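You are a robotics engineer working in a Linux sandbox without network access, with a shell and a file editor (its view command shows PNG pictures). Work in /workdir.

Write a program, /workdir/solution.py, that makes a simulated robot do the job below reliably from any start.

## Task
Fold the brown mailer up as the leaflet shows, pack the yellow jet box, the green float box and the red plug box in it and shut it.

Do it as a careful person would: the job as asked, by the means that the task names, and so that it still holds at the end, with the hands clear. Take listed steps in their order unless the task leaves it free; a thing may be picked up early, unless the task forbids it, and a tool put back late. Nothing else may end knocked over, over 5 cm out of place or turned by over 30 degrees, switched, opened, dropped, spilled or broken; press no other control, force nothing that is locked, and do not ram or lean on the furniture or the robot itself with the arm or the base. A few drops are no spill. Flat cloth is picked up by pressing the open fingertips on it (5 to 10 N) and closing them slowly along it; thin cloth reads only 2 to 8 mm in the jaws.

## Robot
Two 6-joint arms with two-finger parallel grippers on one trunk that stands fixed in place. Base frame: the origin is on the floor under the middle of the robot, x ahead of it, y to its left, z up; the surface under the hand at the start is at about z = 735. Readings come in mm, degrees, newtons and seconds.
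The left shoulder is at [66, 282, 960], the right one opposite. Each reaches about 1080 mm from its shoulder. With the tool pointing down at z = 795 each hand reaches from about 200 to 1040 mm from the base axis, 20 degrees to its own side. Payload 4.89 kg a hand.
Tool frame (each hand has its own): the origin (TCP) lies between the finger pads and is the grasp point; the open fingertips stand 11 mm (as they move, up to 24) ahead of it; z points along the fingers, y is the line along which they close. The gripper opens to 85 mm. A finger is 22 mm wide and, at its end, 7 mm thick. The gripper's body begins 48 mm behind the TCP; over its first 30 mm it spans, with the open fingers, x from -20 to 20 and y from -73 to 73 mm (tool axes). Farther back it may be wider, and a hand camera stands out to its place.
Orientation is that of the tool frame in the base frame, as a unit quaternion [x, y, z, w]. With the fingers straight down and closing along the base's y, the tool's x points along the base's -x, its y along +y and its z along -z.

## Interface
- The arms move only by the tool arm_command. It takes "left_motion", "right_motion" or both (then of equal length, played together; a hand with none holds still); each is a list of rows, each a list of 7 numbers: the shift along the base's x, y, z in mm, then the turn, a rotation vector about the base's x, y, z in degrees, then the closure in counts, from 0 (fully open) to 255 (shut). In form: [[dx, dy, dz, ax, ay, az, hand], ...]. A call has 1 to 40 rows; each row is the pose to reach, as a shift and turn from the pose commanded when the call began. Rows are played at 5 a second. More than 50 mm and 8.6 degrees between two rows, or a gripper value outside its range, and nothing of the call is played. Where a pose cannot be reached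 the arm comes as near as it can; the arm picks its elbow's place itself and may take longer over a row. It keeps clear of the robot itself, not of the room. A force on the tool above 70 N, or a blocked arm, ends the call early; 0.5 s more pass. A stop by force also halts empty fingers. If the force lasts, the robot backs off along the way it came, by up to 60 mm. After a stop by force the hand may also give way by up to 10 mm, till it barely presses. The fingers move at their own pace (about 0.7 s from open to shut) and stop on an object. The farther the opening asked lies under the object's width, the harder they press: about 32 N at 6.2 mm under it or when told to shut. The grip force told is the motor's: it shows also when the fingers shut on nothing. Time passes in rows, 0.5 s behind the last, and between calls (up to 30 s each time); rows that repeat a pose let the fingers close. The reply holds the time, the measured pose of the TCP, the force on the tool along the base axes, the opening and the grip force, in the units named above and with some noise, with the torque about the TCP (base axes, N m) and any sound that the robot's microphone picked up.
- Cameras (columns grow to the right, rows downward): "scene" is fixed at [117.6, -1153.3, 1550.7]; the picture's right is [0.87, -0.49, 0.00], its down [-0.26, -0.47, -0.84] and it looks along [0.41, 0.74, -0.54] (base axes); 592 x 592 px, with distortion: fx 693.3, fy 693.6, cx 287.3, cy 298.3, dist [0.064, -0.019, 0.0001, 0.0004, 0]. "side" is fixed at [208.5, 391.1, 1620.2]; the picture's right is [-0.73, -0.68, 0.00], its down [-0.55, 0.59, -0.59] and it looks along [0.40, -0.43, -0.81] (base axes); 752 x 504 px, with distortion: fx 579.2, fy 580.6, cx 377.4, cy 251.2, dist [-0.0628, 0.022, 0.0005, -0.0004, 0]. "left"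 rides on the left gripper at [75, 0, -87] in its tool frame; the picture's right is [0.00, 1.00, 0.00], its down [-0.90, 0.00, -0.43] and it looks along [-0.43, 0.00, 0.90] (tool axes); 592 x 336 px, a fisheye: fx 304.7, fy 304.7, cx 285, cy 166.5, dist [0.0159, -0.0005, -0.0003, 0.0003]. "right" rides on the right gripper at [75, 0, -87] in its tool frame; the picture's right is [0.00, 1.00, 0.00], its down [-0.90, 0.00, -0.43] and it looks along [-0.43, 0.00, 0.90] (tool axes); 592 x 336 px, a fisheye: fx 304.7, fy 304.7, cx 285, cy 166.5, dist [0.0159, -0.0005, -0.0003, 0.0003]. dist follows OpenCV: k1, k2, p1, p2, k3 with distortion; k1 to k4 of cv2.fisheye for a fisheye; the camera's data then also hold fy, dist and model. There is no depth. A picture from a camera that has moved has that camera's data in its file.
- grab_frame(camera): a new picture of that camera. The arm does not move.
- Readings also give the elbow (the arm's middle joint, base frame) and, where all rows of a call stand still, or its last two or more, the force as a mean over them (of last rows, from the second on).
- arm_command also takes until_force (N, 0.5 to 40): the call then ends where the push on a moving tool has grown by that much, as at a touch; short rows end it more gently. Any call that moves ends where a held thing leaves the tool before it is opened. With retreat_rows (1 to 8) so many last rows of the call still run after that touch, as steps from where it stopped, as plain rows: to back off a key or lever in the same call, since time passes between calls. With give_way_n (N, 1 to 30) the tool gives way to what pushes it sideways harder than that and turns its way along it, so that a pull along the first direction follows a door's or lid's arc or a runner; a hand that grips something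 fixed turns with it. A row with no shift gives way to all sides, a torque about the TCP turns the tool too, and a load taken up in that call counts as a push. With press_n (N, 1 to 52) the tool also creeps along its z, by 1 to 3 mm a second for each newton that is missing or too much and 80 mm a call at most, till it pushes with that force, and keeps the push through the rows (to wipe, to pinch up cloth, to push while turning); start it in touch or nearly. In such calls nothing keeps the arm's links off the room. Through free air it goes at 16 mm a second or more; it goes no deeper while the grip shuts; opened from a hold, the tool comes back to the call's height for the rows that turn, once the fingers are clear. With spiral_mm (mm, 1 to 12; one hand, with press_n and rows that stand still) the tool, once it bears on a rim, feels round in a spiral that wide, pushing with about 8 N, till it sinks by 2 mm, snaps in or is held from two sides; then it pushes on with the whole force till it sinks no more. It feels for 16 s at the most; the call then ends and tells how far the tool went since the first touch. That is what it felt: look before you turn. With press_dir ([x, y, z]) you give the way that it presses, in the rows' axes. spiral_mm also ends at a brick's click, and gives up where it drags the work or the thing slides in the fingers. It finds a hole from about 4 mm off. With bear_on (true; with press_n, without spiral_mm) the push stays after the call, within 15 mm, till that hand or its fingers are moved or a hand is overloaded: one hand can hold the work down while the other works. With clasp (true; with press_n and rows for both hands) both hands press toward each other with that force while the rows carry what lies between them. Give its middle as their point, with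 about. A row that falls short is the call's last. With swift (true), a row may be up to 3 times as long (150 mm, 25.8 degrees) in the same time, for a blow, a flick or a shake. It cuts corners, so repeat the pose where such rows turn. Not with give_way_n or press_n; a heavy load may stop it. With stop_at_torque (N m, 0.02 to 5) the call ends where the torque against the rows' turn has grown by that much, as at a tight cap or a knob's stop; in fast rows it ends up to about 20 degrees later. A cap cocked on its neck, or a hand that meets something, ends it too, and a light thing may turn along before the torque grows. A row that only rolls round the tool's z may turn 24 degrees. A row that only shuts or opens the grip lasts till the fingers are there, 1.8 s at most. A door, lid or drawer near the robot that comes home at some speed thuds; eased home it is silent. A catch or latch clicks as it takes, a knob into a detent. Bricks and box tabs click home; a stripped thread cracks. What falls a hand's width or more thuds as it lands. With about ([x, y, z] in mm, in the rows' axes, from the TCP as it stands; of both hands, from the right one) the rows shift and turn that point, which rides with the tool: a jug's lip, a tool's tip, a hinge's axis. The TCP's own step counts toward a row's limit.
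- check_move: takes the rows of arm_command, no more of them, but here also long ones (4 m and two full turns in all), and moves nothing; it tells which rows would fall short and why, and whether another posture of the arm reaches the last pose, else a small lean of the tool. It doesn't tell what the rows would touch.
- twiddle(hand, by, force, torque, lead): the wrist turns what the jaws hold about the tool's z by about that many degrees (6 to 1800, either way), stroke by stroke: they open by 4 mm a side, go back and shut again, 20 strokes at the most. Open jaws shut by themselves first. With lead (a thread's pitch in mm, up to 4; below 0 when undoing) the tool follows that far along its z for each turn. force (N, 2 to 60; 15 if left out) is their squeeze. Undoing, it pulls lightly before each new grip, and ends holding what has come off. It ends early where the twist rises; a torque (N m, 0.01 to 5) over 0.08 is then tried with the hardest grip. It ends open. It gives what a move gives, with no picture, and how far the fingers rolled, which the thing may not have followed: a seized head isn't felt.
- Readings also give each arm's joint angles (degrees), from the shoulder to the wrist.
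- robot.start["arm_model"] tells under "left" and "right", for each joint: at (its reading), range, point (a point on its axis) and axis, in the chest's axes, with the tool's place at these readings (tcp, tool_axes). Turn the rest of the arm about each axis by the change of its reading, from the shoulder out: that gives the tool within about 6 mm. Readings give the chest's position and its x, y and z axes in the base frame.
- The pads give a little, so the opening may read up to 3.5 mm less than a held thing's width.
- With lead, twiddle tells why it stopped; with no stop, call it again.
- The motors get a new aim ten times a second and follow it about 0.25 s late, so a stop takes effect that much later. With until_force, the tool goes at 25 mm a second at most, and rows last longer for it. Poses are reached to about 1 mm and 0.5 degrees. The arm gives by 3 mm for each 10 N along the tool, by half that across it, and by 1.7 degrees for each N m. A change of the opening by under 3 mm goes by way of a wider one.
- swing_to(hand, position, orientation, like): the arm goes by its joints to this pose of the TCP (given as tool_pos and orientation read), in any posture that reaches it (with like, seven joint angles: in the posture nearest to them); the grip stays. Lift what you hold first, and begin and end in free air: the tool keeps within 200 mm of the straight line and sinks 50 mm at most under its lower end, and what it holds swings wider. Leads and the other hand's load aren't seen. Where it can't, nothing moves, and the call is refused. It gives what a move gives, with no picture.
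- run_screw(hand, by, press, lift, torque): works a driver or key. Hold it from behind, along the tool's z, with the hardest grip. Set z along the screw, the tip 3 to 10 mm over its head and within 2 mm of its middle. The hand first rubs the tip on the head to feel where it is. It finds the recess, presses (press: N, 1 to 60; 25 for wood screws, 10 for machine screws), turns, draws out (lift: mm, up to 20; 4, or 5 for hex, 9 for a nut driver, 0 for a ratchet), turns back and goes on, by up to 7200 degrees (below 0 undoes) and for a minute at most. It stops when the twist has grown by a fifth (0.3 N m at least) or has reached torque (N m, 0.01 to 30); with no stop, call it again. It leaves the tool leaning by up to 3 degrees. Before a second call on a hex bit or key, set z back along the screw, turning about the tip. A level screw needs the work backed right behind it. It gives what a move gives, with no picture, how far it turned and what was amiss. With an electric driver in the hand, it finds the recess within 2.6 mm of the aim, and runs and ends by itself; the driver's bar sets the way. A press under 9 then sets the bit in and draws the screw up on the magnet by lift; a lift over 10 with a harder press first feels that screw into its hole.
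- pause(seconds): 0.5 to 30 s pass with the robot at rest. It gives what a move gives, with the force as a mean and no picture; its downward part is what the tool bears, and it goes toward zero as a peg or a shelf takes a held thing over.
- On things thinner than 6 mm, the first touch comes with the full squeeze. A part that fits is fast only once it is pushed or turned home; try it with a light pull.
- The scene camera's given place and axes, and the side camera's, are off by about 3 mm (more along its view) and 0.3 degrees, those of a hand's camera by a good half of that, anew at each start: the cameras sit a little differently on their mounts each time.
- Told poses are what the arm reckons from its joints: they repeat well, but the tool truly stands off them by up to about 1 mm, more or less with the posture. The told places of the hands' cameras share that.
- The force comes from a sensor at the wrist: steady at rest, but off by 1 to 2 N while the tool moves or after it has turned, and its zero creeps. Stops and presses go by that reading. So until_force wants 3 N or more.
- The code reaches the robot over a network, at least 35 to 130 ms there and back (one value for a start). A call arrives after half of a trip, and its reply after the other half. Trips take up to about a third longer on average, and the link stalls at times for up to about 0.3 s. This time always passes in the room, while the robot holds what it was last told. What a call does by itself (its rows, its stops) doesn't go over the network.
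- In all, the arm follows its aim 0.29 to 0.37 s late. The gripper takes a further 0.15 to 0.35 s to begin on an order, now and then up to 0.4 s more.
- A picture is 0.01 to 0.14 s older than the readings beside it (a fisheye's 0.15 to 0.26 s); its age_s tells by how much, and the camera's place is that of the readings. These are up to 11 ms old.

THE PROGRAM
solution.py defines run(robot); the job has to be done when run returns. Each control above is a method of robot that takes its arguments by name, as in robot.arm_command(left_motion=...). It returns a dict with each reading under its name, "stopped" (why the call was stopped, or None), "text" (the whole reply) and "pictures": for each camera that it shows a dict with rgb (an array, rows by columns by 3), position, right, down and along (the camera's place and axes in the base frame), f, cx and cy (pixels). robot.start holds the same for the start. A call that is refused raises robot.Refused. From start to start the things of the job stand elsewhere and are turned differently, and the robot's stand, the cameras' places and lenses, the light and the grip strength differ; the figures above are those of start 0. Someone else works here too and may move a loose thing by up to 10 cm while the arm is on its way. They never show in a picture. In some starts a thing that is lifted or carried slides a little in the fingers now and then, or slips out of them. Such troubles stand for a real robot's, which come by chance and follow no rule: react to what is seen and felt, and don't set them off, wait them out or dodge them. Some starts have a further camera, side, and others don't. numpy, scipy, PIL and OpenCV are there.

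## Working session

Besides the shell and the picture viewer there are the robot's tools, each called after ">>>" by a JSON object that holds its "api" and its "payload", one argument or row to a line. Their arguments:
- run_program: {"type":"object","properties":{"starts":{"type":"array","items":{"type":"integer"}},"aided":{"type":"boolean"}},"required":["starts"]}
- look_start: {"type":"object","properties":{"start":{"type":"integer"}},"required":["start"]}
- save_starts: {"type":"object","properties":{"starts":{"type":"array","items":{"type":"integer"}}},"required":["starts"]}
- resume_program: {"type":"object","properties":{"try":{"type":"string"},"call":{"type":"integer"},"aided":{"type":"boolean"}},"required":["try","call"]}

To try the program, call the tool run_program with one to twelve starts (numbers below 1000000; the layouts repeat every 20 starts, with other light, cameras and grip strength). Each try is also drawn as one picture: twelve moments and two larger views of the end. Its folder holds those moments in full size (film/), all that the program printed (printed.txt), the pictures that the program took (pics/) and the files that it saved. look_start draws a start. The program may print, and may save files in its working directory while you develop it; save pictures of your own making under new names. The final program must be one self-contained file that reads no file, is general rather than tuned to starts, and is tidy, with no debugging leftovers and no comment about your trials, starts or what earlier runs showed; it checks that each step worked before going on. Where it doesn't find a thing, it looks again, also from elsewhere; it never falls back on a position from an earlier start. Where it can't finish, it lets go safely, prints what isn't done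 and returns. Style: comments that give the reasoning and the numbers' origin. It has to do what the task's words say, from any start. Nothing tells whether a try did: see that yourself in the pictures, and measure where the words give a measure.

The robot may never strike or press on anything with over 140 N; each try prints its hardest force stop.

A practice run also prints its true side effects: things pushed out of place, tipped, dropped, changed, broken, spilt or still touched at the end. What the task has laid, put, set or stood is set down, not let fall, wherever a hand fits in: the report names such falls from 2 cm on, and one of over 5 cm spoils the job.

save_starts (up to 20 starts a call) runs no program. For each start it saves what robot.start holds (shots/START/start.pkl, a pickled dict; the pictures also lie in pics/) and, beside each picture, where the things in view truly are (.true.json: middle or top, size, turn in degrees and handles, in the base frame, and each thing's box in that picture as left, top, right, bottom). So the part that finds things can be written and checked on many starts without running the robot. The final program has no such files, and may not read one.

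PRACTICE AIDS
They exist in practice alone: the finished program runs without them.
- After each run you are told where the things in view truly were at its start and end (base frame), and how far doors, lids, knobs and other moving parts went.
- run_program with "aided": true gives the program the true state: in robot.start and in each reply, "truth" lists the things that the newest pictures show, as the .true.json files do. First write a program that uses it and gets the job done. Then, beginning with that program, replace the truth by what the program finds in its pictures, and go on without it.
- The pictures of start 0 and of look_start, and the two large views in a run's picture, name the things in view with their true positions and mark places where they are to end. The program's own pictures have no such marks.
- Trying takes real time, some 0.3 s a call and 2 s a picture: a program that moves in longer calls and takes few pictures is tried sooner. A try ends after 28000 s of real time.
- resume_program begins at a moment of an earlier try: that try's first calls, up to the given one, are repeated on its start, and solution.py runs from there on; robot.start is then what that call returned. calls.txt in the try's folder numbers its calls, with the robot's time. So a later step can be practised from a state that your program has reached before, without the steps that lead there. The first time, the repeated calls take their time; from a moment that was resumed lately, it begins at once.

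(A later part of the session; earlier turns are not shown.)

```bash
cd /workdir && ls && wc -l src/*.py && cat src/1_core.py
```

```text
__pycache__
bak
build.sh
cam.py
dev
dry.py
dry2.py
ed.py
kin.py
last.sh
mont.py
off.py
pics
runs
shots
solution.py
src
start0
t1.py
tr.py
v
vt1.py
  247 src/1_core.py
  246 src/2_vision.py
  678 src/3_job.py
   21 src/4_run.py
 1192 total
"""Fold the brown mailer, pack the three small boxes in it and shut it.

The order is the leaflet's: back and front wall up, the four ears in, the side walls
up and rolled over till their tabs click, then (once packed) wings, tuck and lid.
One hand always holds the card while the other folds, because the blank weighs far
less than its creases push back. A hinged model of the blank is fitted to the hand
cameras' pictures before each step, to aim it, and after it, to check it.

Units are mm, degrees and N. The mailer's own frame has its origin on the table under
the middle of its base: u points to the lid, v to the left, w up.
"""
from collections import namedtuple
from contextlib import suppress
from functools import partial
from itertools import takewhile

import cv2
import numpy as np
from scipy import ndimage
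from scipy.spatial.transform import Rotation

LEFT, RIGHT = HANDS = 'left', 'right'
SIGN = {LEFT: 1, RIGHT: -1}
OTHER = {LEFT: RIGHT, RIGHT: LEFT}
U, V, W = np.eye(3)
TABLE_Z = 735.0     # from the robot's description
OPEN = 85.0


class Setback(Exception):
    """A step did not work out; the message says what was seen or felt."""


# ---------------------------------------------------------------- geometry

def sin(degrees):
    return np.sin(np.radians(degrees))


def cos(degrees):
    return np.cos(np.radians(degrees))


def wrap(degrees, period=360):
    return (degrees + period / 2) % period - period / 2


def turn(axis, degrees):
    return Rotation.from_rotvec(np.asarray(axis, float) * degrees, degrees=True).as_matrix()


def turn_between(start, end):
    return Rotation.from_matrix(end @ start.T).as_rotvec(degrees=True)


def tool(side=0, fwd=0, yaw=0):
    """Tool axes: fingers down and closing along v, turned by yaw, the wrist then leaning
    to the left by side and toward the robot by fwd."""
    return turn(V, -fwd) @ turn(U, -side) @ turn(W, yaw) @ np.diag([-1.0, 1.0, -1.0])


def tip_ahead(gap):
    """How far the fingertips stand ahead of the TCP: they swing on 57.5 mm links, from
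    11 mm when open to 24 mm when shut."""
    return np.sqrt(57.5 ** 2 - (gap / 2 - 5.6) ** 2) - 33.2


def tip_reach(axes, direction):
    """How far the corner of the shut fingertips (22 x 14 mm) stands out in a direction."""
    return 11 * abs(direction @ axes[:, 0]) + 7 * abs(direction @ axes[:, 1])


# The blank, measured in rectified hand-camera pictures. It hinges about its mid-plane.
CARD = 3.0
HALF = CARD / 2
BASE_U, BASE_V, WALL, LID, TUCK = 54.0, 88.2, 65.0, 104.5, 58.8
EAR_V, WING_V, RIDGE_V = 85.2, 77.3, 156.6      # creases of ears and wings, middle of a wall top
RIM = 68.0                                      # height of the folded walls
Panel = namedtuple('Panel', 'parent hinge axis outline')


def blank_panels():
    """The flat blank's panels, parents first; a positive angle folds toward the shut box."""
    def both_sides(points):
        return points + [(u, -v) for u, v in reversed(points)]

    panels = {
        'base': Panel(None, None, None, both_sides([(-54, 88.2), (54, 88.2)])),
        'front': Panel('base', (-54, 0), V, both_sides(
            [(-54, 85.2), (-119.2, 85.2), (-119.2, 10.5), (-110, 5)])),
        'back': Panel('base', (54, 0), -V, both_sides([(54, 85.2), (119, 85.2)])),
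        'lid': Panel('back', (119, 0), -V, both_sides([(119, 77.3), (223.5, 77.3)])),
        'tuck': Panel('lid', (223.5, 0), -V, both_sides(
            [(223.5, 72.5), (258, 72.5), (275, 65), (282.3, 48)]))}
    ear = [(57.3, 85.2), (117, 85.2), (115.5, 110), (101.4, 134.7), (61, 134.7), (57.3, 131)]
    wing = [(122, 77.3), (217, 77.3), (197.5, 133), (166, 133), (150, 122), (136, 110),
            (129, 99.5), (124, 89)]
    for side, s in SIGN.items():
        for name, parent, outline in (
                ('front ear', 'front', [(-u, v) for u, v in ear]),
                ('back ear', 'back', ear),
                ('wing', 'lid', wing),
                ('outer', 'base', [(-55.3, 88.2), (55.3, 88.2), (55.3, 153.2), (-55.3, 153.2)]),
                ('top', f'{side} outer', [(-51, 153.2), (51, 153.2), (51, 160), (-51, 160)]),
                ('inner', f'{side} top', [(-51, 160), (51, 160), (48, 223), (38.5, 223), (38.5, 226),
                                          (18.5, 226), (18.5, 223), (-18.5, 223), (-18.5, 226),
                                          (-38.5, 226), (-38.5, 223), (-48, 223)])):
            panels[f'{side} {name}'] = Panel(parent, (0, s * outline[0][1]), s * U,
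                                             [(u, s * v) for u, v in outline])
    return panels


def along_outline(outline, step):
    """Points about `step` apart round a polygon, and the direction of the edge at each."""
    corners = np.c_[outline, np.zeros(len(outline))]
    points, directions = [], []
    for a, b in zip(corners, np.roll(corners, -1, axis=0)):
        length = np.linalg.norm(b - a)
        count = int(np.ceil(length / step))
        points += list(np.linspace(a, b, count, endpoint=False))
        directions += [(b - a) / length] * count
    return np.array(points), np.array(directions)


PANELS = blank_panels()
CREASES = list(PANELS)[1:]      # each is named after the panel that hangs on it
EDGES = {name: along_outline(panel.outline, 6) for name, panel in PANELS.items()}
EDGE_PANEL = np.concatenate([[name] * len(points) for name, (points, _) in EDGES.items()])


def to_base(state, points):
    """Mailer frame to base frame. A state holds x, y, yaw and each crease's angle."""
    return np.asarray(points, float) @ turn(W, state['yaw']).T + [state['x'], state['y'], TABLE_Z]


def card_edges(state):
    """For every edge point of the folded model, in the base frame: where it is on the outer
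    face, where on the inner face, and the edge's direction."""
    placed, rows = {}, []
    for name, panel in PANELS.items():
        if panel.parent is None:
            axes, origin = turn(W, state['yaw']), to_base(state, [0, 0, 0])
        else:
            axes, origin = placed[panel.parent]
            fold, hinge = turn(panel.axis, state.get(name, 0)), np.array([*panel.hinge, HALF])
            axes, origin = axes @ fold, origin + axes @ (hinge - fold @ hinge)
        placed[name] = axes, origin
        points, directions = EDGES[name]
        outer = points @ axes.T + origin
        rows.append([outer, outer + CARD * axes[:, 2], directions @ axes.T])
    return np.concatenate(rows, axis=1)


# ---------------------------------------------------------------- motion

# A TCP pose with the fingers' opening; pace, if given, caps the mm per row on the way to it.
Pose = namedtuple('Pose', 'place axes gap pace', defaults=[None])


class Arms:
    """Plays paths of absolute poses and keeps track of the pose last commanded."""

    def __init__(self, robot):
        self.robot = robot
        self.reply = robot.start
        self.aim = {hand: self.measured(hand) for hand in HANDS}
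        self.clicks = 0

    def measured(self, hand):
        return Pose(np.array(self.reply[f'{hand}_tool_pos'], float),
                    Rotation.from_quat(self.reply[f'{hand}_orientation']).as_matrix(),
                    min(self.reply[f'{hand}_opening'], OPEN))

    def held_back(self, hand):
        """How far the tool stands off its aim. The arm gives about 0.4 mm per N, and unlike
        the force sensor this has no zero that drifts."""
        return self.measured(hand).place - self.aim[hand].place

    def settle(self, hand):
        """In free air a hand is within 1 mm of its aim; else track of the aim was lost in a stop."""
        if np.linalg.norm(self.held_back(hand)) > 2:
            self.aim[hand] = self.measured(hand)._replace(gap=self.aim[hand].gap)

    def _rows(self, paths, pace, swing):
        """Cuts the paths into rows, so that both hands pass their n-th poses together."""
        rows = {hand: [self.aim[hand]] for hand in paths}
        for index in range(max(map(len, paths.values()))):
            legs = {hand: (rows[hand][-1], path[min(index, len(path) - 1)])
                    for hand, path in paths.items()}
            count = max(max(np.linalg.norm(b.place - a.place) / (b.pace or pace),
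                            np.linalg.norm(turn_between(a.axes, b.axes)) / swing, 1)
                        for a, b in legs.values())
            for hand, (a, b) in legs.items():
                spin = turn_between(a.axes, b.axes)
                rows[hand] += [Pose(a.place + part * (b.place - a.place), turn(spin, part) @ a.axes, b.gap)
                               for part in np.linspace(0, 1, int(np.ceil(count)) + 1)[1:]]
        return {hand: hand_rows[1:] for hand, hand_rows in rows.items()}

    def _send(self, rows, options):
        motions = {f'{hand}_motion': [np.r_[row.place - self.aim[hand].place,
                                            turn_between(self.aim[hand].axes, row.axes),
                                            255 * (1 - np.clip(row.gap / OPEN, 0, 1))].tolist()
                                      for row in hand_rows] for hand, hand_rows in rows.items()}
        try:
            self.reply = self.robot.arm_command(**motions, **options)
        except self.robot.Refused as refusal:
            raise Setback(f'a move was refused ({refusal})') from refusal
        lines = self.reply['text'].splitlines()
        self.clicks += sum(line.count('click') for line in lines if line.startswith('heard'))
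        stop = self.reply['stopped'] or next((line for line in lines if 'out of reach' in line), None)
        self.aim.update({hand: hand_rows[-1] for hand, hand_rows in rows.items()})
        if stop:        # any stop makes the measured poses the commanded ones
            self.aim = {hand: self.measured(hand)._replace(gap=self.aim[hand].gap) for hand in HANDS}
        return stop

    def move(self, paths, pace=40, swing=8, dwell=0, laden=False, **options):
        """Runs {hand: pose or poses} at no more than pace mm and swing degrees a row, then stays
        for dwell rows. With until_force it returns whether it touched; else a stop is a Setback."""
        rows = self._rows({hand: path if isinstance(path, list) else [path]
                           for hand, path in paths.items()}, pace, swing)
        rows = {hand: hand_rows + hand_rows[-1:] * dwell for hand, hand_rows in rows.items()}
        total, done, restarts = len(next(iter(rows.values()))), 0, 0
        while done < total:
            before = dict(self.aim)
            stop = self._send({hand: r[done:done + 40] for hand, r in rows.items()}, options)
            if not stop:
                done += 40
            elif 'left the tool' in stop and not laden and restarts < 8:
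                # Card that gives way between the fingers is reported so too. Go on from the nearest
                # row and restore the holding hand's press.
                restarts += 1
                rows = {hand: rows.get(hand, [before[hand]] * total) for hand in HANDS}
                done += int(np.argmin(np.sum(
                    [[np.linalg.norm(row.place - self.aim[hand].place)
                      + 200 * np.linalg.norm(row.axes - self.aim[hand].axes)
                      for row in rows[hand][done:done + 40]] for hand in HANDS], axis=0)))
            elif 'until_force' in options and 'force' in stop:
                return True
            else:
                raise Setback(stop)
        return False

    def pinch(self, hand):
        """Shuts the fingers where they are and returns what they then measure."""
        self.move({hand: self.aim[hand]._replace(gap=0)})
        return self.measured(hand).gap
```

```bash
cd /workdir && cat src/2_vision.py
```

```text
# ---------------------------------------------------------------- vision

ITEMS = {'red plug box': (85, 22, 22), 'yellow jet box': (70, 45, 17), 'green float box': (60, 50, 24)}
# log(red / blue) over the table's own is about 0.5 on card and 0.1 on grey or white.
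CARD_WARMTH = 0.28
# A plan of everything the arms can reach, in cells of 5 mm: rows run along x, columns along y.
CELL = 5.0
PLAN = np.stack(np.meshgrid(np.arange(150, 1200, CELL), np.arange(-900, 900, CELL), [TABLE_Z],
                            indexing='ij'), axis=-1)[:, :, 0]


def sample(image, pixels):
    """Bilinear values of an image at (column, row) pixels of any shape; 0 outside."""
    return ndimage.map_coordinates(image.astype(np.float32), [pixels[..., 1], pixels[..., 0]], order=1)


def plan_cells(points):
    """(column, row) in the plan of base-frame points."""
    return ((np.asarray(points)[..., :2] - PLAN[0, 0, :2]) / CELL)[..., ::-1]


def largest_part(mask):
    labels, count = ndimage.label(mask)
    return labels == 1 + np.argmax(np.bincount(labels.ravel())[1:]) if count else mask


class View:
    """One picture with its camera, and its pixels sorted by colour."""

    def __init__(self, camera, picture, table_colour=None):
        self.camera, self.picture = camera, picture
        self.rgb = cv2.GaussianBlur(np.asarray(picture['rgb'], np.float32), (0, 0), 0.7)
        log = np.log(self.rgb + 4)
        colour = np.dstack([log[..., 0] - log[..., 1], log[..., 2] - log[..., 1], log.max(axis=2)])
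        # Each camera has its own cast and gain, so colours count from the green table's.
        self.table_colour = self._table_colour(colour) if table_colour is None else table_colour
        red, blue, light = np.moveaxis(colour - self.table_colour, 2, 0)
        self.warmth = red - blue
        lit = light > -1.1                      # darker than that are the black hands
        self.table = lit & (abs(red) < 0.1) & (abs(blue) < 0.1)
        self.card = lit & (self.warmth > CARD_WARMTH) & (red < 0.55) & (blue > -0.5)
        self.white = (light > 0.25) & (red > 0.1) & (self.warmth < CARD_WARMTH)
        self.backdrop = self.table | ((light > -0.4) & (self.warmth < CARD_WARMTH))
        self.item = {'red plug box': lit & (red > 0.65) & (blue > -0.35),
                     'yellow jet box': lit & (blue < -0.55) & (red > 0.2) & (red < 0.6),
                     'green float box': lit & (red < -0.16) & (blue < -0.08)}

    def _table_colour(self, colour):
        """The commonest colour among the greener half of what lies ahead of the robot."""
        pixels = self.project(PLAN[(abs(PLAN[..., 0] - 680) < 200) & (abs(PLAN[..., 1]) < 500)])
        seen = np.stack([sample(colour[..., k], pixels) for k in range(3)], axis=1)
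        seen = seen[seen[:, 2] > 4.2]
        seen = seen[seen[:, 1] < np.median(seen[:, 1]) + 0.12]      # not the bluish floor
        seen = seen[seen[:, 0] <= np.percentile(seen[:, 0], 5) + 0.1]
        return np.median(seen, axis=0)

    def project(self, points, state=None):
        """Pixels of base-frame points. A state may hold this camera's error on its mount."""
        picture = self.picture
        mount = np.array([(state or {}).get((self.camera, k), 0.0) for k in range(6)])
        axes = np.array([picture['right'], picture['down'], picture['along']])
        local = ((points - np.array(picture['position'])) @ axes.T - mount[:3]) @ turn(mount[3:], 1)
        across, ahead = local[..., :2], local[..., 2:]
        radius = np.maximum(np.linalg.norm(across, axis=-1, keepdims=True), 1e-9)
        k = picture.get('dist', [0] * 5)
        if picture.get('model') == 'fisheye':
            r = np.arctan2(radius, ahead)
            bent = r * np.polyval([k[3], k[2], k[1], k[0], 1], r * r)
        else:   # the tangential terms stay under a fifth of a pixel
            r = radius / np.maximum(ahead, 1e-3)
            bent = r * np.polyval([k[4], k[1], k[0], 1], np.minimum(r * r, 1.5))
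        return (across / radius * bent * [picture['f'], picture.get('fy', picture['f'])]
                + [picture['cx'], picture['cy']])

    def silhouette(self, outer, inner):
        """The model's mask, from the pixels of its edge points on either face."""
        mask = np.zeros(self.card.shape, np.uint8)
        for pixels in (outer, (outer + inner) / 2, inner):
            for name in PANELS:
                cv2.fillPoly(mask, [np.round(pixels[EDGE_PANEL == name] * 8).astype(np.int32)], 1, shift=3)
        return cv2.morphologyEx(mask, cv2.MORPH_CLOSE, np.ones((3, 3), np.uint8))

    def match_outline(self, state, edges, reach):
        """Pairs the model's silhouette with the card's outline, up to `reach` pixels across it.
        Returns the faces and numbers of the paired edge points, their normals and pixels found."""
        outer, inner, ahead = self.project(np.array([edges[0], edges[1], edges[0] + edges[2]]), state)
        mask = self.silhouette(outer, inner)
        normal = (ahead - outer)[:, ::-1] * [1, -1]
        normal /= np.linalg.norm(normal, axis=1, keepdims=True) + 1e-9
        index, normal = np.tile(np.arange(len(outer)), 2), np.r_[normal, -normal]
        face = (np.sum((inner - outer)[index] * normal, axis=1) > 0).astype(int)
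        start = np.array([outer, inner])[face, index]
        behind, *beyond = (sample(mask, start + k * normal) for k in (-4, 2, 5))
        keep = (behind > 0.9) & (sum(beyond) < 0.3)
        face, index, normal, start = face[keep], index[keep], normal[keep], start[keep]

        steps = np.arange(-reach - 2, reach + 4)
        line = start[:, None] + steps[:, None] * normal[:, None]
        over = sample(self.warmth, line) - CARD_WARMTH
        here, after = over[:, 2:-3], over[:, 3:-2]
        crossing = ((here > 0) & (after <= 0) & (sample(self.card, line)[:, :-5] > 0.9)
                    & (sample(self.backdrop, line)[:, 5:] > 0.9))
        offsets = np.where(crossing, steps[2:-3] + here / np.maximum(here - after, 1e-6), np.inf)
        offset = np.take_along_axis(offsets, abs(offsets).argmin(axis=1)[:, None], axis=1)
        keep = np.isfinite(offset[:, 0])
        return face[keep], index[keep], normal[keep], start[keep] + offset[keep] * normal[keep]

    def mismatch(self, state):
        """Pixels where the model and the picture plainly differ, and the model's pixels of card."""
        mask = self.silhouette(*self.project(card_edges(state)[:2], state))
        inside, outside = (cv2.distanceTransform(m, cv2.DIST_L2, 3) for m in (mask, 1 - mask))
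        wrong = (self.table & (inside > 2)) | (self.card & (outside > 2) & (outside < 60))
        return wrong.sum(), (self.card & (inside > 0)).sum()


def misfit(views, state):
    """The share of the mailer's picture area that the model gets wrong."""
    wrong, right = np.sum([view.mismatch(state) for view in views], axis=0)
    return (wrong + 1) / (wrong + right + 1)


def fit_outline(views, state, doubt, reaches=(24, 24, 12, 12, 6, 3, 3)):
    """Gauss-Newton fit of the model's silhouette to the views. `doubt` names the free entries
    of the state, each with how far off it may well be."""
    state, keys = dict(state), list(doubt)
    prior = np.array([state.get(key, 0.0) for key in keys], float)
    values, stiffness = prior.copy(), np.array([doubt[key] for key in keys], float) ** -2
    for reach in reaches:
        state.update(zip(keys, values))
        nudged = [state] + [{**state, key: state[key] + 0.05} for key in keys]
        edges = [card_edges(each) for each in nudged]
        errors = []
        for view in views:
            face, index, normal, found = view.match_outline(state, edges[0], reach)
            errors.append([np.sum((view.project(points[face, index], each) - found) * normal, axis=1)
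                           for each, points in zip(nudged, edges)])
        errors = np.concatenate(errors, axis=1)
        slopes = (errors[1:] - errors[0]) / 0.05
        weighted = slopes * 0.5 / (1 + (errors[0] / (reach / 4)) ** 2) ** 2     # outliers fade
        values -= np.linalg.solve(weighted @ slopes.T + np.diag(stiffness),
                                  weighted @ errors[0] + stiffness * (values - prior))
    state.update(zip(keys, values))
    return state


def fit_mailer(views, state, expected):
    """The mailer's pose and angles. Each crease in `expected` starts from that angle, unless
    another one plainly suits the pictures better."""
    def tried_out(guess):
        for crease in expected:
            rival = min(({**guess, crease: angle} for angle in range(-30, 121, 15)), key=wrong)
            guess = rival if wrong(rival) < wrong(guess) - 0.004 else guess
        return guess

    wrong, start = partial(misfit, views), {**state, **expected}
    doubt = {'x': 10, 'y': 10, 'yaw': 5, **{crease: 5 for crease in CREASES}}
    state = fit_outline(views, start, doubt)
    if wrong(state) > 0.1:      # far off: a fold failed, or the whole mailer was moved
        moved = min(({**start, 'x': start['x'] + x, 'y': start['y'] + y, 'yaw': start['yaw'] + yaw}
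                     for x in range(-120, 121, 24) for y in range(-120, 121, 24) for yaw in (-18, 0, 18)),
                    key=wrong)
        state = min([state] + [fit_outline(views, guess, doubt) for guess in (tried_out(start), moved)],
                    key=wrong)
    state = fit_outline(views, tried_out(state), doubt, (12, 6, 3, 3))
    if wrong(state) > 0.2:
        raise Setback('the mailer does not look as it should')
    return state


def plan_votes(views, kind, height=0):
    """For each cell of the plan, how many views show `kind(view)` there at that height."""
    return sum(sample(kind(view), view.project(PLAN + height * W)) for view in views)


def footprint(state):
    """The cells of the plan that the mailer covers."""
    cells, mask = plan_cells(card_edges(state)[0]), np.zeros(PLAN.shape[:2], np.uint8)
    for name in PANELS:
        cv2.fillPoly(mask, [np.round(cells[EDGE_PANEL == name]).astype(np.int32)], 1)
    return mask > 0


def find_blank(views):
    """The flat blank's rough pose anywhere on the table: card inside its outline, none round it."""
    card, table = plan_votes(views, lambda v: v.card), plan_votes(views, lambda v: v.table)
    evidence = ((card - table) / np.maximum(card + table, 1)).astype(np.float32)
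    half, found = 64, []        # cells: the blank reaches 286 mm from its origin
    for yaw in range(-180, 180, 4):
        shape = footprint({'x': PLAN[half, 0, 0], 'y': PLAN[0, half, 1], 'yaw': yaw})
        shape = shape[:2 * half + 1, :2 * half + 1]
        score = cv2.filter2D(evidence, -1, 2.0 * shape - ndimage.binary_dilation(shape, iterations=5),
                             borderType=cv2.BORDER_CONSTANT)
        found.append((score.max(), *PLAN[np.unravel_index(score.argmax(), score.shape)][:2], yaw))
    return dict(zip(('x', 'y', 'yaw'), max(found)[1:]))


def find_table(views, state):
    """The table top's and the leaflet's cells in the plan. The leaflet stands where some view
    shows white paper and none shows the table."""
    bare = ndimage.binary_opening(plan_votes(views, lambda v: v.table) > 0.6, np.ones((3, 3)))
    blank = ndimage.binary_dilation(footprint(state), iterations=2)
    bare &= largest_part(bare | blank)
    rows, columns = (np.flatnonzero(bare.sum(axis=axis) > least) for axis, least in ((1, 40), (0, 12)))
    if not len(rows) or not len(columns):
        raise Setback('the table top was not seen')
    table = np.zeros_like(bare)
    table[rows[0]:rows[-1] + 1, columns[0]:columns[-1] + 1] = True
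    paper = ndimage.binary_closing(plan_votes(views, lambda v: v.white) > 0.6, np.ones((15, 15)))
    return table, largest_part(ndimage.binary_opening(table & paper & ~bare & ~blank, np.ones((9, 9))))


def spot_item(views, name, table):
    """Roughly where on the table a small box's colour is thickest, or None."""
    length, width, height = ITEMS[name]
    votes = ndimage.gaussian_filter(plan_votes(views, lambda v: v.item[name], 0.7 * height) * table, 4)
    return PLAN[np.unravel_index(votes.argmax(), votes.shape)][:2] if votes.max() > 0.15 else None


def fit_item(view, state, name, near):
    """(x, y, yaw) of a small box that lies within 45 mm of `near`, or None. Its top is a rectangle
    of known size, filled by its colour or by glare, and its outline shows on all four sides."""
    *size, height = ITEMS[name]
    filled = np.maximum(view.item[name], 0.45 * view.white)

    def best_at(centre, yaw, span, step):
        along, across = (np.arange(-side / 2 - span, side / 2 + span, step) for side in size)
        axes = turn(W, yaw)
        points = along[:, None, None] * axes[:, 0] + across[:, None] * axes[:, 1] + [*centre, TABLE_Z + height]
        pixels = view.project(points, state).astype(np.float32)
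        flat = np.log(cv2.remap(view.rgb, pixels, None, cv2.INTER_LINEAR, borderMode=cv2.BORDER_REPLICATE) + 10)
        camera = np.subtract(view.picture['position'], [*centre, TABLE_Z]) @ axes
        fill = ndimage.uniform_filter(sample(filled, pixels), [int(side / step) for side in size])
        score = fill
        for axis in (0, 1):
            edge = np.minimum(np.linalg.norm(np.gradient(flat, axis=axis), axis=2) / step, 0.3)
            edge = ndimage.uniform_filter1d(edge, int(0.85 * size[1 - axis] / step), axis=1 - axis)
            for way in (-1, 1):     # on a side that faces the camera, the outline is its foot
                out = size[axis] / 2 + max(way * camera[axis] - size[axis] / 2, 0) * height / camera[2]
                score = score * np.sqrt(abs(ndimage.shift(edge, -np.eye(2)[axis] * way * out / step, order=1)))
        best = np.unravel_index(score.argmax(), score.shape)
        return score[best], fill[best], *points[best][:2], yaw

    _, _, x, y, yaw = max(best_at(near, yaw, 60, 1.5) for yaw in range(-90, 90, 5))
    score, fill, *pose = max(best_at((x, y), yaw + more, 25, 0.6) for more in range(-4, 5))
    return np.array(pose) if fill > 0.3 and score > 0.002 else None
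```

```bash
cd /workdir && sed -n 1,330p src/3_job.py
```

```text
# ---------------------------------------------------------------- hands and eyes

SHUT_TIP = (0, 0, tip_ahead(0))
ABOVE_ALL = 300     # fingertips this high clear the leaflet (265) and the upright lid (230)


def frame(x, y, yaw=0):
    return {'x': x, 'y': y, 'yaw': yaw}


def pad(gap, side):
    """The end of the inner face of the finger on the tool's +y or -y side."""
    return 0, side * gap / 2, tip_ahead(gap)


class Bench:
    """The robot, and what it knows of the table, the mailer and the small boxes."""

    def __init__(self, robot):
        self.robot, self.arms = robot, Arms(robot)
        self.move = self.arms.move
        self.colours = {camera: View(camera, picture).table_colour
                        for camera, picture in robot.start['pictures'].items()}
        self.state = {}
        self.table = self.leaflet = None    # their cells in the plan
        self.spots = {}                     # roughly where each small box lies
        self.views = []                     # the latest look at the mailer
        self.holder = RIGHT                 # the hand that lets go last
        self.attempt = 0                    # of the current step

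    def pose(self, point, axes, gap=0, at=SHUT_TIP, pace=None, within=None):
        """The pose with the tool's point `at` on a point of the mailer's frame, or of another."""
        within = within or self.state
        axes = turn(W, within['yaw']) @ axes
        return Pose(to_base(within, point) - axes @ at, axes, gap, pace)

    def lifted(self, hand, by, gap=None):
        aim = self.arms.aim[hand]
        return Pose(aim.place + by * W, aim.axes, aim.gap if gap is None else gap)

    def overhead(self, hand):
        return self.lifted(hand, max(TABLE_Z + ABOVE_ALL + SHUT_TIP[2] - self.arms.aim[hand].place[2], 0))

    def home(self, hand):
        """Beside the mailer and clear of its flaps, with all of it in the hand's camera."""
        return self.pose([-10, SIGN[hand] * 195, 185], tool(SIGN[hand] * 18), OPEN)

    def near_hand(self):
        """It reaches beyond the mailer best, while the other has more room in front of it."""
        return LEFT if self.state['y'] > 0 else RIGHT

    def view(self, camera):
        return View(camera, self.robot.grab_frame(camera=camera)['pictures'][camera], self.colours[camera])

    def views_from(self, paths):
        """The hands' pictures from the ends of these paths; two rows let the picture catch up."""
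        self.move(paths, dwell=2)
        for hand in paths:
            self.arms.settle(hand)
        return [self.view(hand) for hand in paths]

    def look(self, expected, poses=None):
        """Takes both hands home, or to these poses, and fits the model to what they see."""
        self.views = self.views_from(poses or {hand: self.home(hand) for hand in HANDS})
        self.state = fit_mailer(self.views, self.state, expected)

    def spot(self, name, views):
        """Notes where the views show a small box. False if they don't."""
        spot = spot_item(views, name, self.table)
        if spot is not None:
            self.spots[name] = spot
        return spot is not None

    def beside_mailer(self, name):
        """A small box's (u, v)."""
        return (self.spots[name] - [self.state['x'], self.state['y']]) @ turn(W, self.state['yaw'])[:2, :2]

    def require(self, crease, least, most):
        if not least <= self.state[crease] <= most:
            raise Setback(f'the {crease} crease stands at {self.state[crease]:.0f} degrees')

    def pinch_card(self, hand, what):
        if not 1.5 < self.arms.pinch(hand) < 5:
            raise Setback(f'the fingers measure {self.arms.measured(hand).gap:.1f} mm, not {what}')

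    def let_go(self):
        """Frees the folding hand before the holding one, or a loaded flap would flick the blank away."""
        for hand in (OTHER[self.holder], self.holder):
            now = self.arms.measured(hand)
            if self.arms.aim[hand].gap == 0 and now.gap > 15:       # a held box is set down first
                self.move({hand: self.lifted(hand, TABLE_Z + 20 - now.place[2])}, pace=5, until_force=6)
            free = self.arms.measured(hand)._replace(gap=min(now.gap + 20, OPEN))
            self.move({hand: free}, dwell=2)
            self.move({hand: free._replace(place=free.place - 60 * free.axes[:, 2])}, pace=15)
            self.move({hand: self.overhead(hand)})
        if self.state:
            square = {**self.state, 'yaw': 0}
            self.move({hand: self.pose([-10, s * 215, ABOVE_ALL], tool(), OPEN, within=square)
                       for hand, s in SIGN.items()})


def landing(b, point, axes, depth=12, gap=0, within=None):
    """A path that sets the fingertips on flat card and aims `depth` into it. The arm gives
    3 mm for each 10 N; faster than 4 mm a row it would strike with over 70 N."""
    corner = tip_reach(axes, W) if gap == 0 else 11 * abs(axes[2, 0])
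    return [b.pose([*point, CARD + corner + above], axes, gap, pad(gap, 0), pace, within)
            for above, pace in ((45, None), (14, None), (4, 6), (-depth, 4))]


# ---------------------------------------------------------------- the small boxes

def scan_table(b):
    """Pictures of the whole table from above, from farther out on each new attempt."""
    b.move({hand: b.overhead(hand) for hand in HANDS})
    return [view for x in (700, 450) for view in b.views_from(
        {hand: b.pose([x, s * (230 + 70 * (b.attempt % 3)), 370], tool(), OPEN, within=frame(0, 0))
         for hand, s in SIGN.items()})]


def aim_at_item(b, hand, name):
    """Hovers over a small box, then turned with it and just above it, until two looks agree on its
    frame: it may be moved while the hand is on its way."""
    item, gap = frame(*b.spots[name]), min(ITEMS[name][1] + 30, OPEN)
    b.move({hand: b.pose([0, 0, 130], tool(), OPEN, within=item)})
    for look in range(4):
        view, = b.views_from({hand: b.arms.aim[hand]})
        found = fit_item(view, b.state, name, b.spots[name]) if b.spot(name, [view]) else None
        if found is None:
            break
        moved = np.linalg.norm(found[:2] - [item['x'], item['y']])
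        item = frame(*found[:2], item['yaw'] + wrap(found[2] - item['yaw'], 180))
        if look and moved < 8:
            return item
        b.move({hand: carrying(b, name, [0, 0, 70], item, gap)})
        b.move({hand: carrying(b, name, [0, 0, 30], item, gap)}, pace=5, until_force=8)
    raise Setback(f'the {name} is not where it was last seen')


def carrying(b, name, point, within=None, gap=0, pace=None):
    """The pose that holds a small box by its top 16 mm, with the middle of its bottom at `point`."""
    _, width, height = ITEMS[name]
    return b.pose(point, tool(), gap, (0, 0, tip_ahead(width) + max(4, height - 16)), pace, within)


def holds(b, hand, name):
    """The pads give, so a held box may read up to 3.5 mm narrower than it is."""
    return -4.5 < b.arms.measured(hand).gap - ITEMS[name][1] < 3


def pick(b, hand, name):
    """Grips a small box across its width and returns the frame where it lies."""
    item = aim_at_item(b, hand, name)
    down = [carrying(b, name, [0, 0, w], item, b.arms.aim[hand].gap) for w in (25, 0)]
    if b.move({hand: down}, pace=5, until_force=8):
        raise Setback(f'the fingers met something on their way round the {name}')
    b.arms.pinch(hand)
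    if not holds(b, hand, name):
        raise Setback(f'the fingers measure {b.arms.measured(hand).gap:.1f} mm, not the {name}')
    return item


def set_down(b, hand, name, point, within=None):
    """Lowers the held box till it bears at `point` and frees it. False if it bears so much
    higher that the lid would not shut over it."""
    if not holds(b, hand, name):
        raise Setback(f'the {name} slipped out of the fingers')
    rest = carrying(b, name, point, within)
    b.move({hand: rest._replace(place=rest.place - 3 * W)}, pace=4, laden=True, until_force=6)
    if b.arms.measured(hand).place[2] > rest.place[2] + WALL - point[2] - ITEMS[name][2]:
        return False
    b.move({hand: b.lifted(hand, 0, ITEMS[name][1] + 7)}, dwell=1)
    b.move({hand: b.lifted(hand, 90 - point[2])}, pace=25)
    return True


def hand_for(b, name):
    return LEFT if b.spots[name][1] > b.state['y'] else RIGHT


def room_round(cells):
    return CELL * ndimage.distance_transform_edt(~cells)


def park(b, name, room):
    """Moves a small box to the nearest place with room for it and for the open fingers."""
    hand = hand_for(b, name)
    reach = np.linalg.norm(PLAN[..., :2] - [66, SIGN[hand] * 282], axis=2)      # from the shoulder
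    free = (room > 100) & (room_round(~b.table) > 85) & (room_round(b.leaflet) > 85) & (reach < 810)
    for other, spot in b.spots.items():
        free &= (other == name) | (np.linalg.norm(PLAN[..., :2] - spot, axis=2) > 115)
    if not free.any():
        raise Setback(f'there is no free place for the {name}')
    places = PLAN[free][:, :2]
    place = places[np.linalg.norm(places - b.spots[name], axis=1).argmin()]
    b.move({OTHER[hand]: b.pose([500, -SIGN[hand] * 280, ABOVE_ALL], tool(), OPEN, within=frame(0, 0)),
            hand: b.pose([*b.spots[name], ABOVE_ALL], tool(), OPEN, within=frame(0, 0))})
    item = pick(b, hand, name)
    b.move({hand: [carrying(b, name, [0, 0, 35], within) for within in (item, frame(*place))]}, pace=25, laden=True)
    if not set_down(b, hand, name, [0, 0, 0], frame(*place)):
        raise Setback(f'something lies under the {name}')
    b.spots[name] = place
    b.move({hand: b.overhead(hand)})


# ---------------------------------------------------------------- laying the blank ready

MIDDLE = 45     # u of the middle of the smallest circle round the blank; its radius is 245


def survey(b):
    views = scan_table(b)
    b.state = fit_outline(views, find_blank(views), frame(30, 30, 10))
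    if misfit(views, b.state) > 0.15:
        raise Setback('the flat blank was not found')
    b.table, b.leaflet = find_table(views, b.state)
    for name in ITEMS:
        if not b.spot(name, views):
            raise Setback(f'the {name} was not found')


def drag_path(b):
    """Frames of the blank's middle on its way to the folding place: lid away from the robot, front
    wall over the table's edge, and a hand's room beside the leaflet. While it is still turned
    it keeps farther from both, by its circle's radius."""
    table = PLAN[b.table]
    edge, beside = table[:, 0].min(), PLAN[b.leaflet][:, 1].max(initial=table[:, 1].mean() - 200)
    yaw = wrap(b.state['yaw'])
    inset = np.interp(edge, [380, 560], [102, 80])      # keeps the work well within reach
    turning = [(edge + np.interp(abs(a), [0, 60], [MIDDLE + inset, 235]),
                beside + np.interp(abs(a), [0, 60], [225, 275]), a)
               for a in np.linspace(yaw, 0, int(abs(yaw) / 3) + 2)]
    shifting = np.linspace([*to_base(b.state, MIDDLE * U)[:2], yaw], turning[0], 20, endpoint=False)
    return [frame(*row) for row in (*shifting, *turning)]


def blank_at(middle, aside=0):
    return frame(*to_base(middle, [-MIDDLE, aside, 0])[:2], middle['yaw'])


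def drag(b, path):
    """Slides the blank along the path under two fingertips, one on the base and one on the lid.
    It follows by half to three quarters, so a stroke ends before a finger slips onto a crease."""
    yaw = path[0]['yaw']
    points = {hand: [(171 if (yaw > 0) == (hand == LEFT) else 0) - MIDDLE, s * 35 * cos(yaw), 0]
              for hand, s in SIGN.items()}
    stroke = list(takewhile(lambda middle: all(
        np.linalg.norm(to_base(middle, point) - to_base(path[0], point)) < 80 for point in points.values()), path))
    presses = {hand: [landing(b, [0, 0], tool(s * 15, 8), 4,
                              within=frame(*to_base(middle, points[hand])[:2], (middle['yaw'] - yaw) / 2))
                      for middle in stroke] for hand, s in SIGN.items()}
    b.move({hand: presses[hand][0] for hand in HANDS})
    b.move({hand: [presses[hand][k][-1] for k in (len(stroke) * 3 // 4, -1)] for hand in HANDS}, pace=10, dwell=1)
    b.move({hand: b.lifted(hand, 40) for hand in HANDS}, pace=20)


def lay_ready(b):
    """Drags the blank to the folding place, first parking the small boxes that it would meet or
    that lie where the hands will work low, up to 45 mm beyond the side flaps."""
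    survey(b)
    for _ in range(25):
        path = drag_path(b)
        if np.linalg.norm(to_base(path[0], 0 * U) - to_base(path[-1], 0 * U)) < 10 and abs(path[0]['yaw']) < 3:
            return calibrate(b)
        swept = [blank_at(middle) for middle in path] + [blank_at(path[-1], v) for v in (-45, 45)]
        room = room_round(np.any([footprint(state) for state in swept], axis=0))
        in_the_way = [name for name, spot in b.spots.items() if sample(room, plan_cells([spot])) < 65]
        for name in in_the_way:
            park(b, name, room)
        if not in_the_way:
            drag(b, path)
        over = frame(*np.mean([[middle['x'], middle['y']] for middle in path], axis=0))
        views = b.views_from({hand: b.pose([-20, s * 140, ABOVE_ALL], tool(s * 5), OPEN, within=over)
                              for hand, s in SIGN.items()})
        b.state = fit_outline(views, find_blank(views), frame(30, 30, 10))
        for name in ITEMS:
            b.spot(name, views)
    raise Setback('the blank does not follow the fingers')


def calibrate(b):
    """Finds each hand camera's error on its mount (stated as about 1.5 mm and 0.2 degrees): it
    turns with the wrist, while the blank lies still."""
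    views = [view for yaw, u, height in ((80, -20, 240), (-90, 20, 150)) for view in b.views_from(
        {hand: b.pose([u, s * 160, height], tool(s * 5, 0, s * yaw), OPEN) for hand, s in SIGN.items()})]
    views += b.views_from({hand: b.home(hand) for hand in HANDS})
    mounts = {(hand, k): 1.5 if k < 3 else 0.2 for hand in HANDS for k in range(6)}
    b.state = fit_outline(views, b.state, {**frame(10, 10, 3), 'front': 2, **mounts})
    if max(misfit([view], b.state) for view in views) > 0.1:
        raise Setback('the blank did not lie still')


# ---------------------------------------------------------------- holding the mailer

def hold_side_flap(b):
    """Two spread fingertips on a flat side flap, out of the way of the walls' swing."""
    s = SIGN[b.holder]
    return landing(b, [0, s * 172], tool(s * 25, 0, -s * 90), gap=65)


def hold_front_wall(b, hand):
    """Pinches the standing front wall near its end and presses it onto the table with about 12 N."""
    s, b.holder = SIGN[hand], hand
    b.move({hand: [b.pose([-BASE_U, s * 48, w], tool(s * 12, 0, -s * 90), 30, pace=pace)
                   for w, pace in ((100, None), (42, 20))]})
    b.pinch_card(hand, 'the front wall')
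    b.move({hand: b.lifted(hand, -4)}, pace=2)


def free_front_wall(b, hand):
    for by, gap in ((4, 0), (0, 30), (55, 30)):
        b.move({hand: b.lifted(hand, by, gap)})


def hold_ridge(b, hand):
    """Two spread fingertips press a finished side wall down with about 20 N."""
    s, b.holder = SIGN[hand], hand
    b.move({hand: [b.pose([-6, s * 84, w], tool(s * 22, 0, -s * 90), 55, (-11, 0, tip_ahead(55)), pace)
                   for w, pace in ((115, None), (RIM + 10, 20), (RIM - 7, 4))]})


def lift_spread(b, hand):
    """Spread fingertips leave while opening; else they would drag the card along."""
    b.move({hand: b.lifted(hand, 50, b.arms.aim[hand].gap + 12)}, pace=25)


def over_lid(b, hand, u):
    """A path from home round the wing to above the upright lid, the open jaws across it."""
    s = SIGN[hand]
    return [b.pose([along, s * v, w], tool(0, 0, -s * yaw), OPEN)
```

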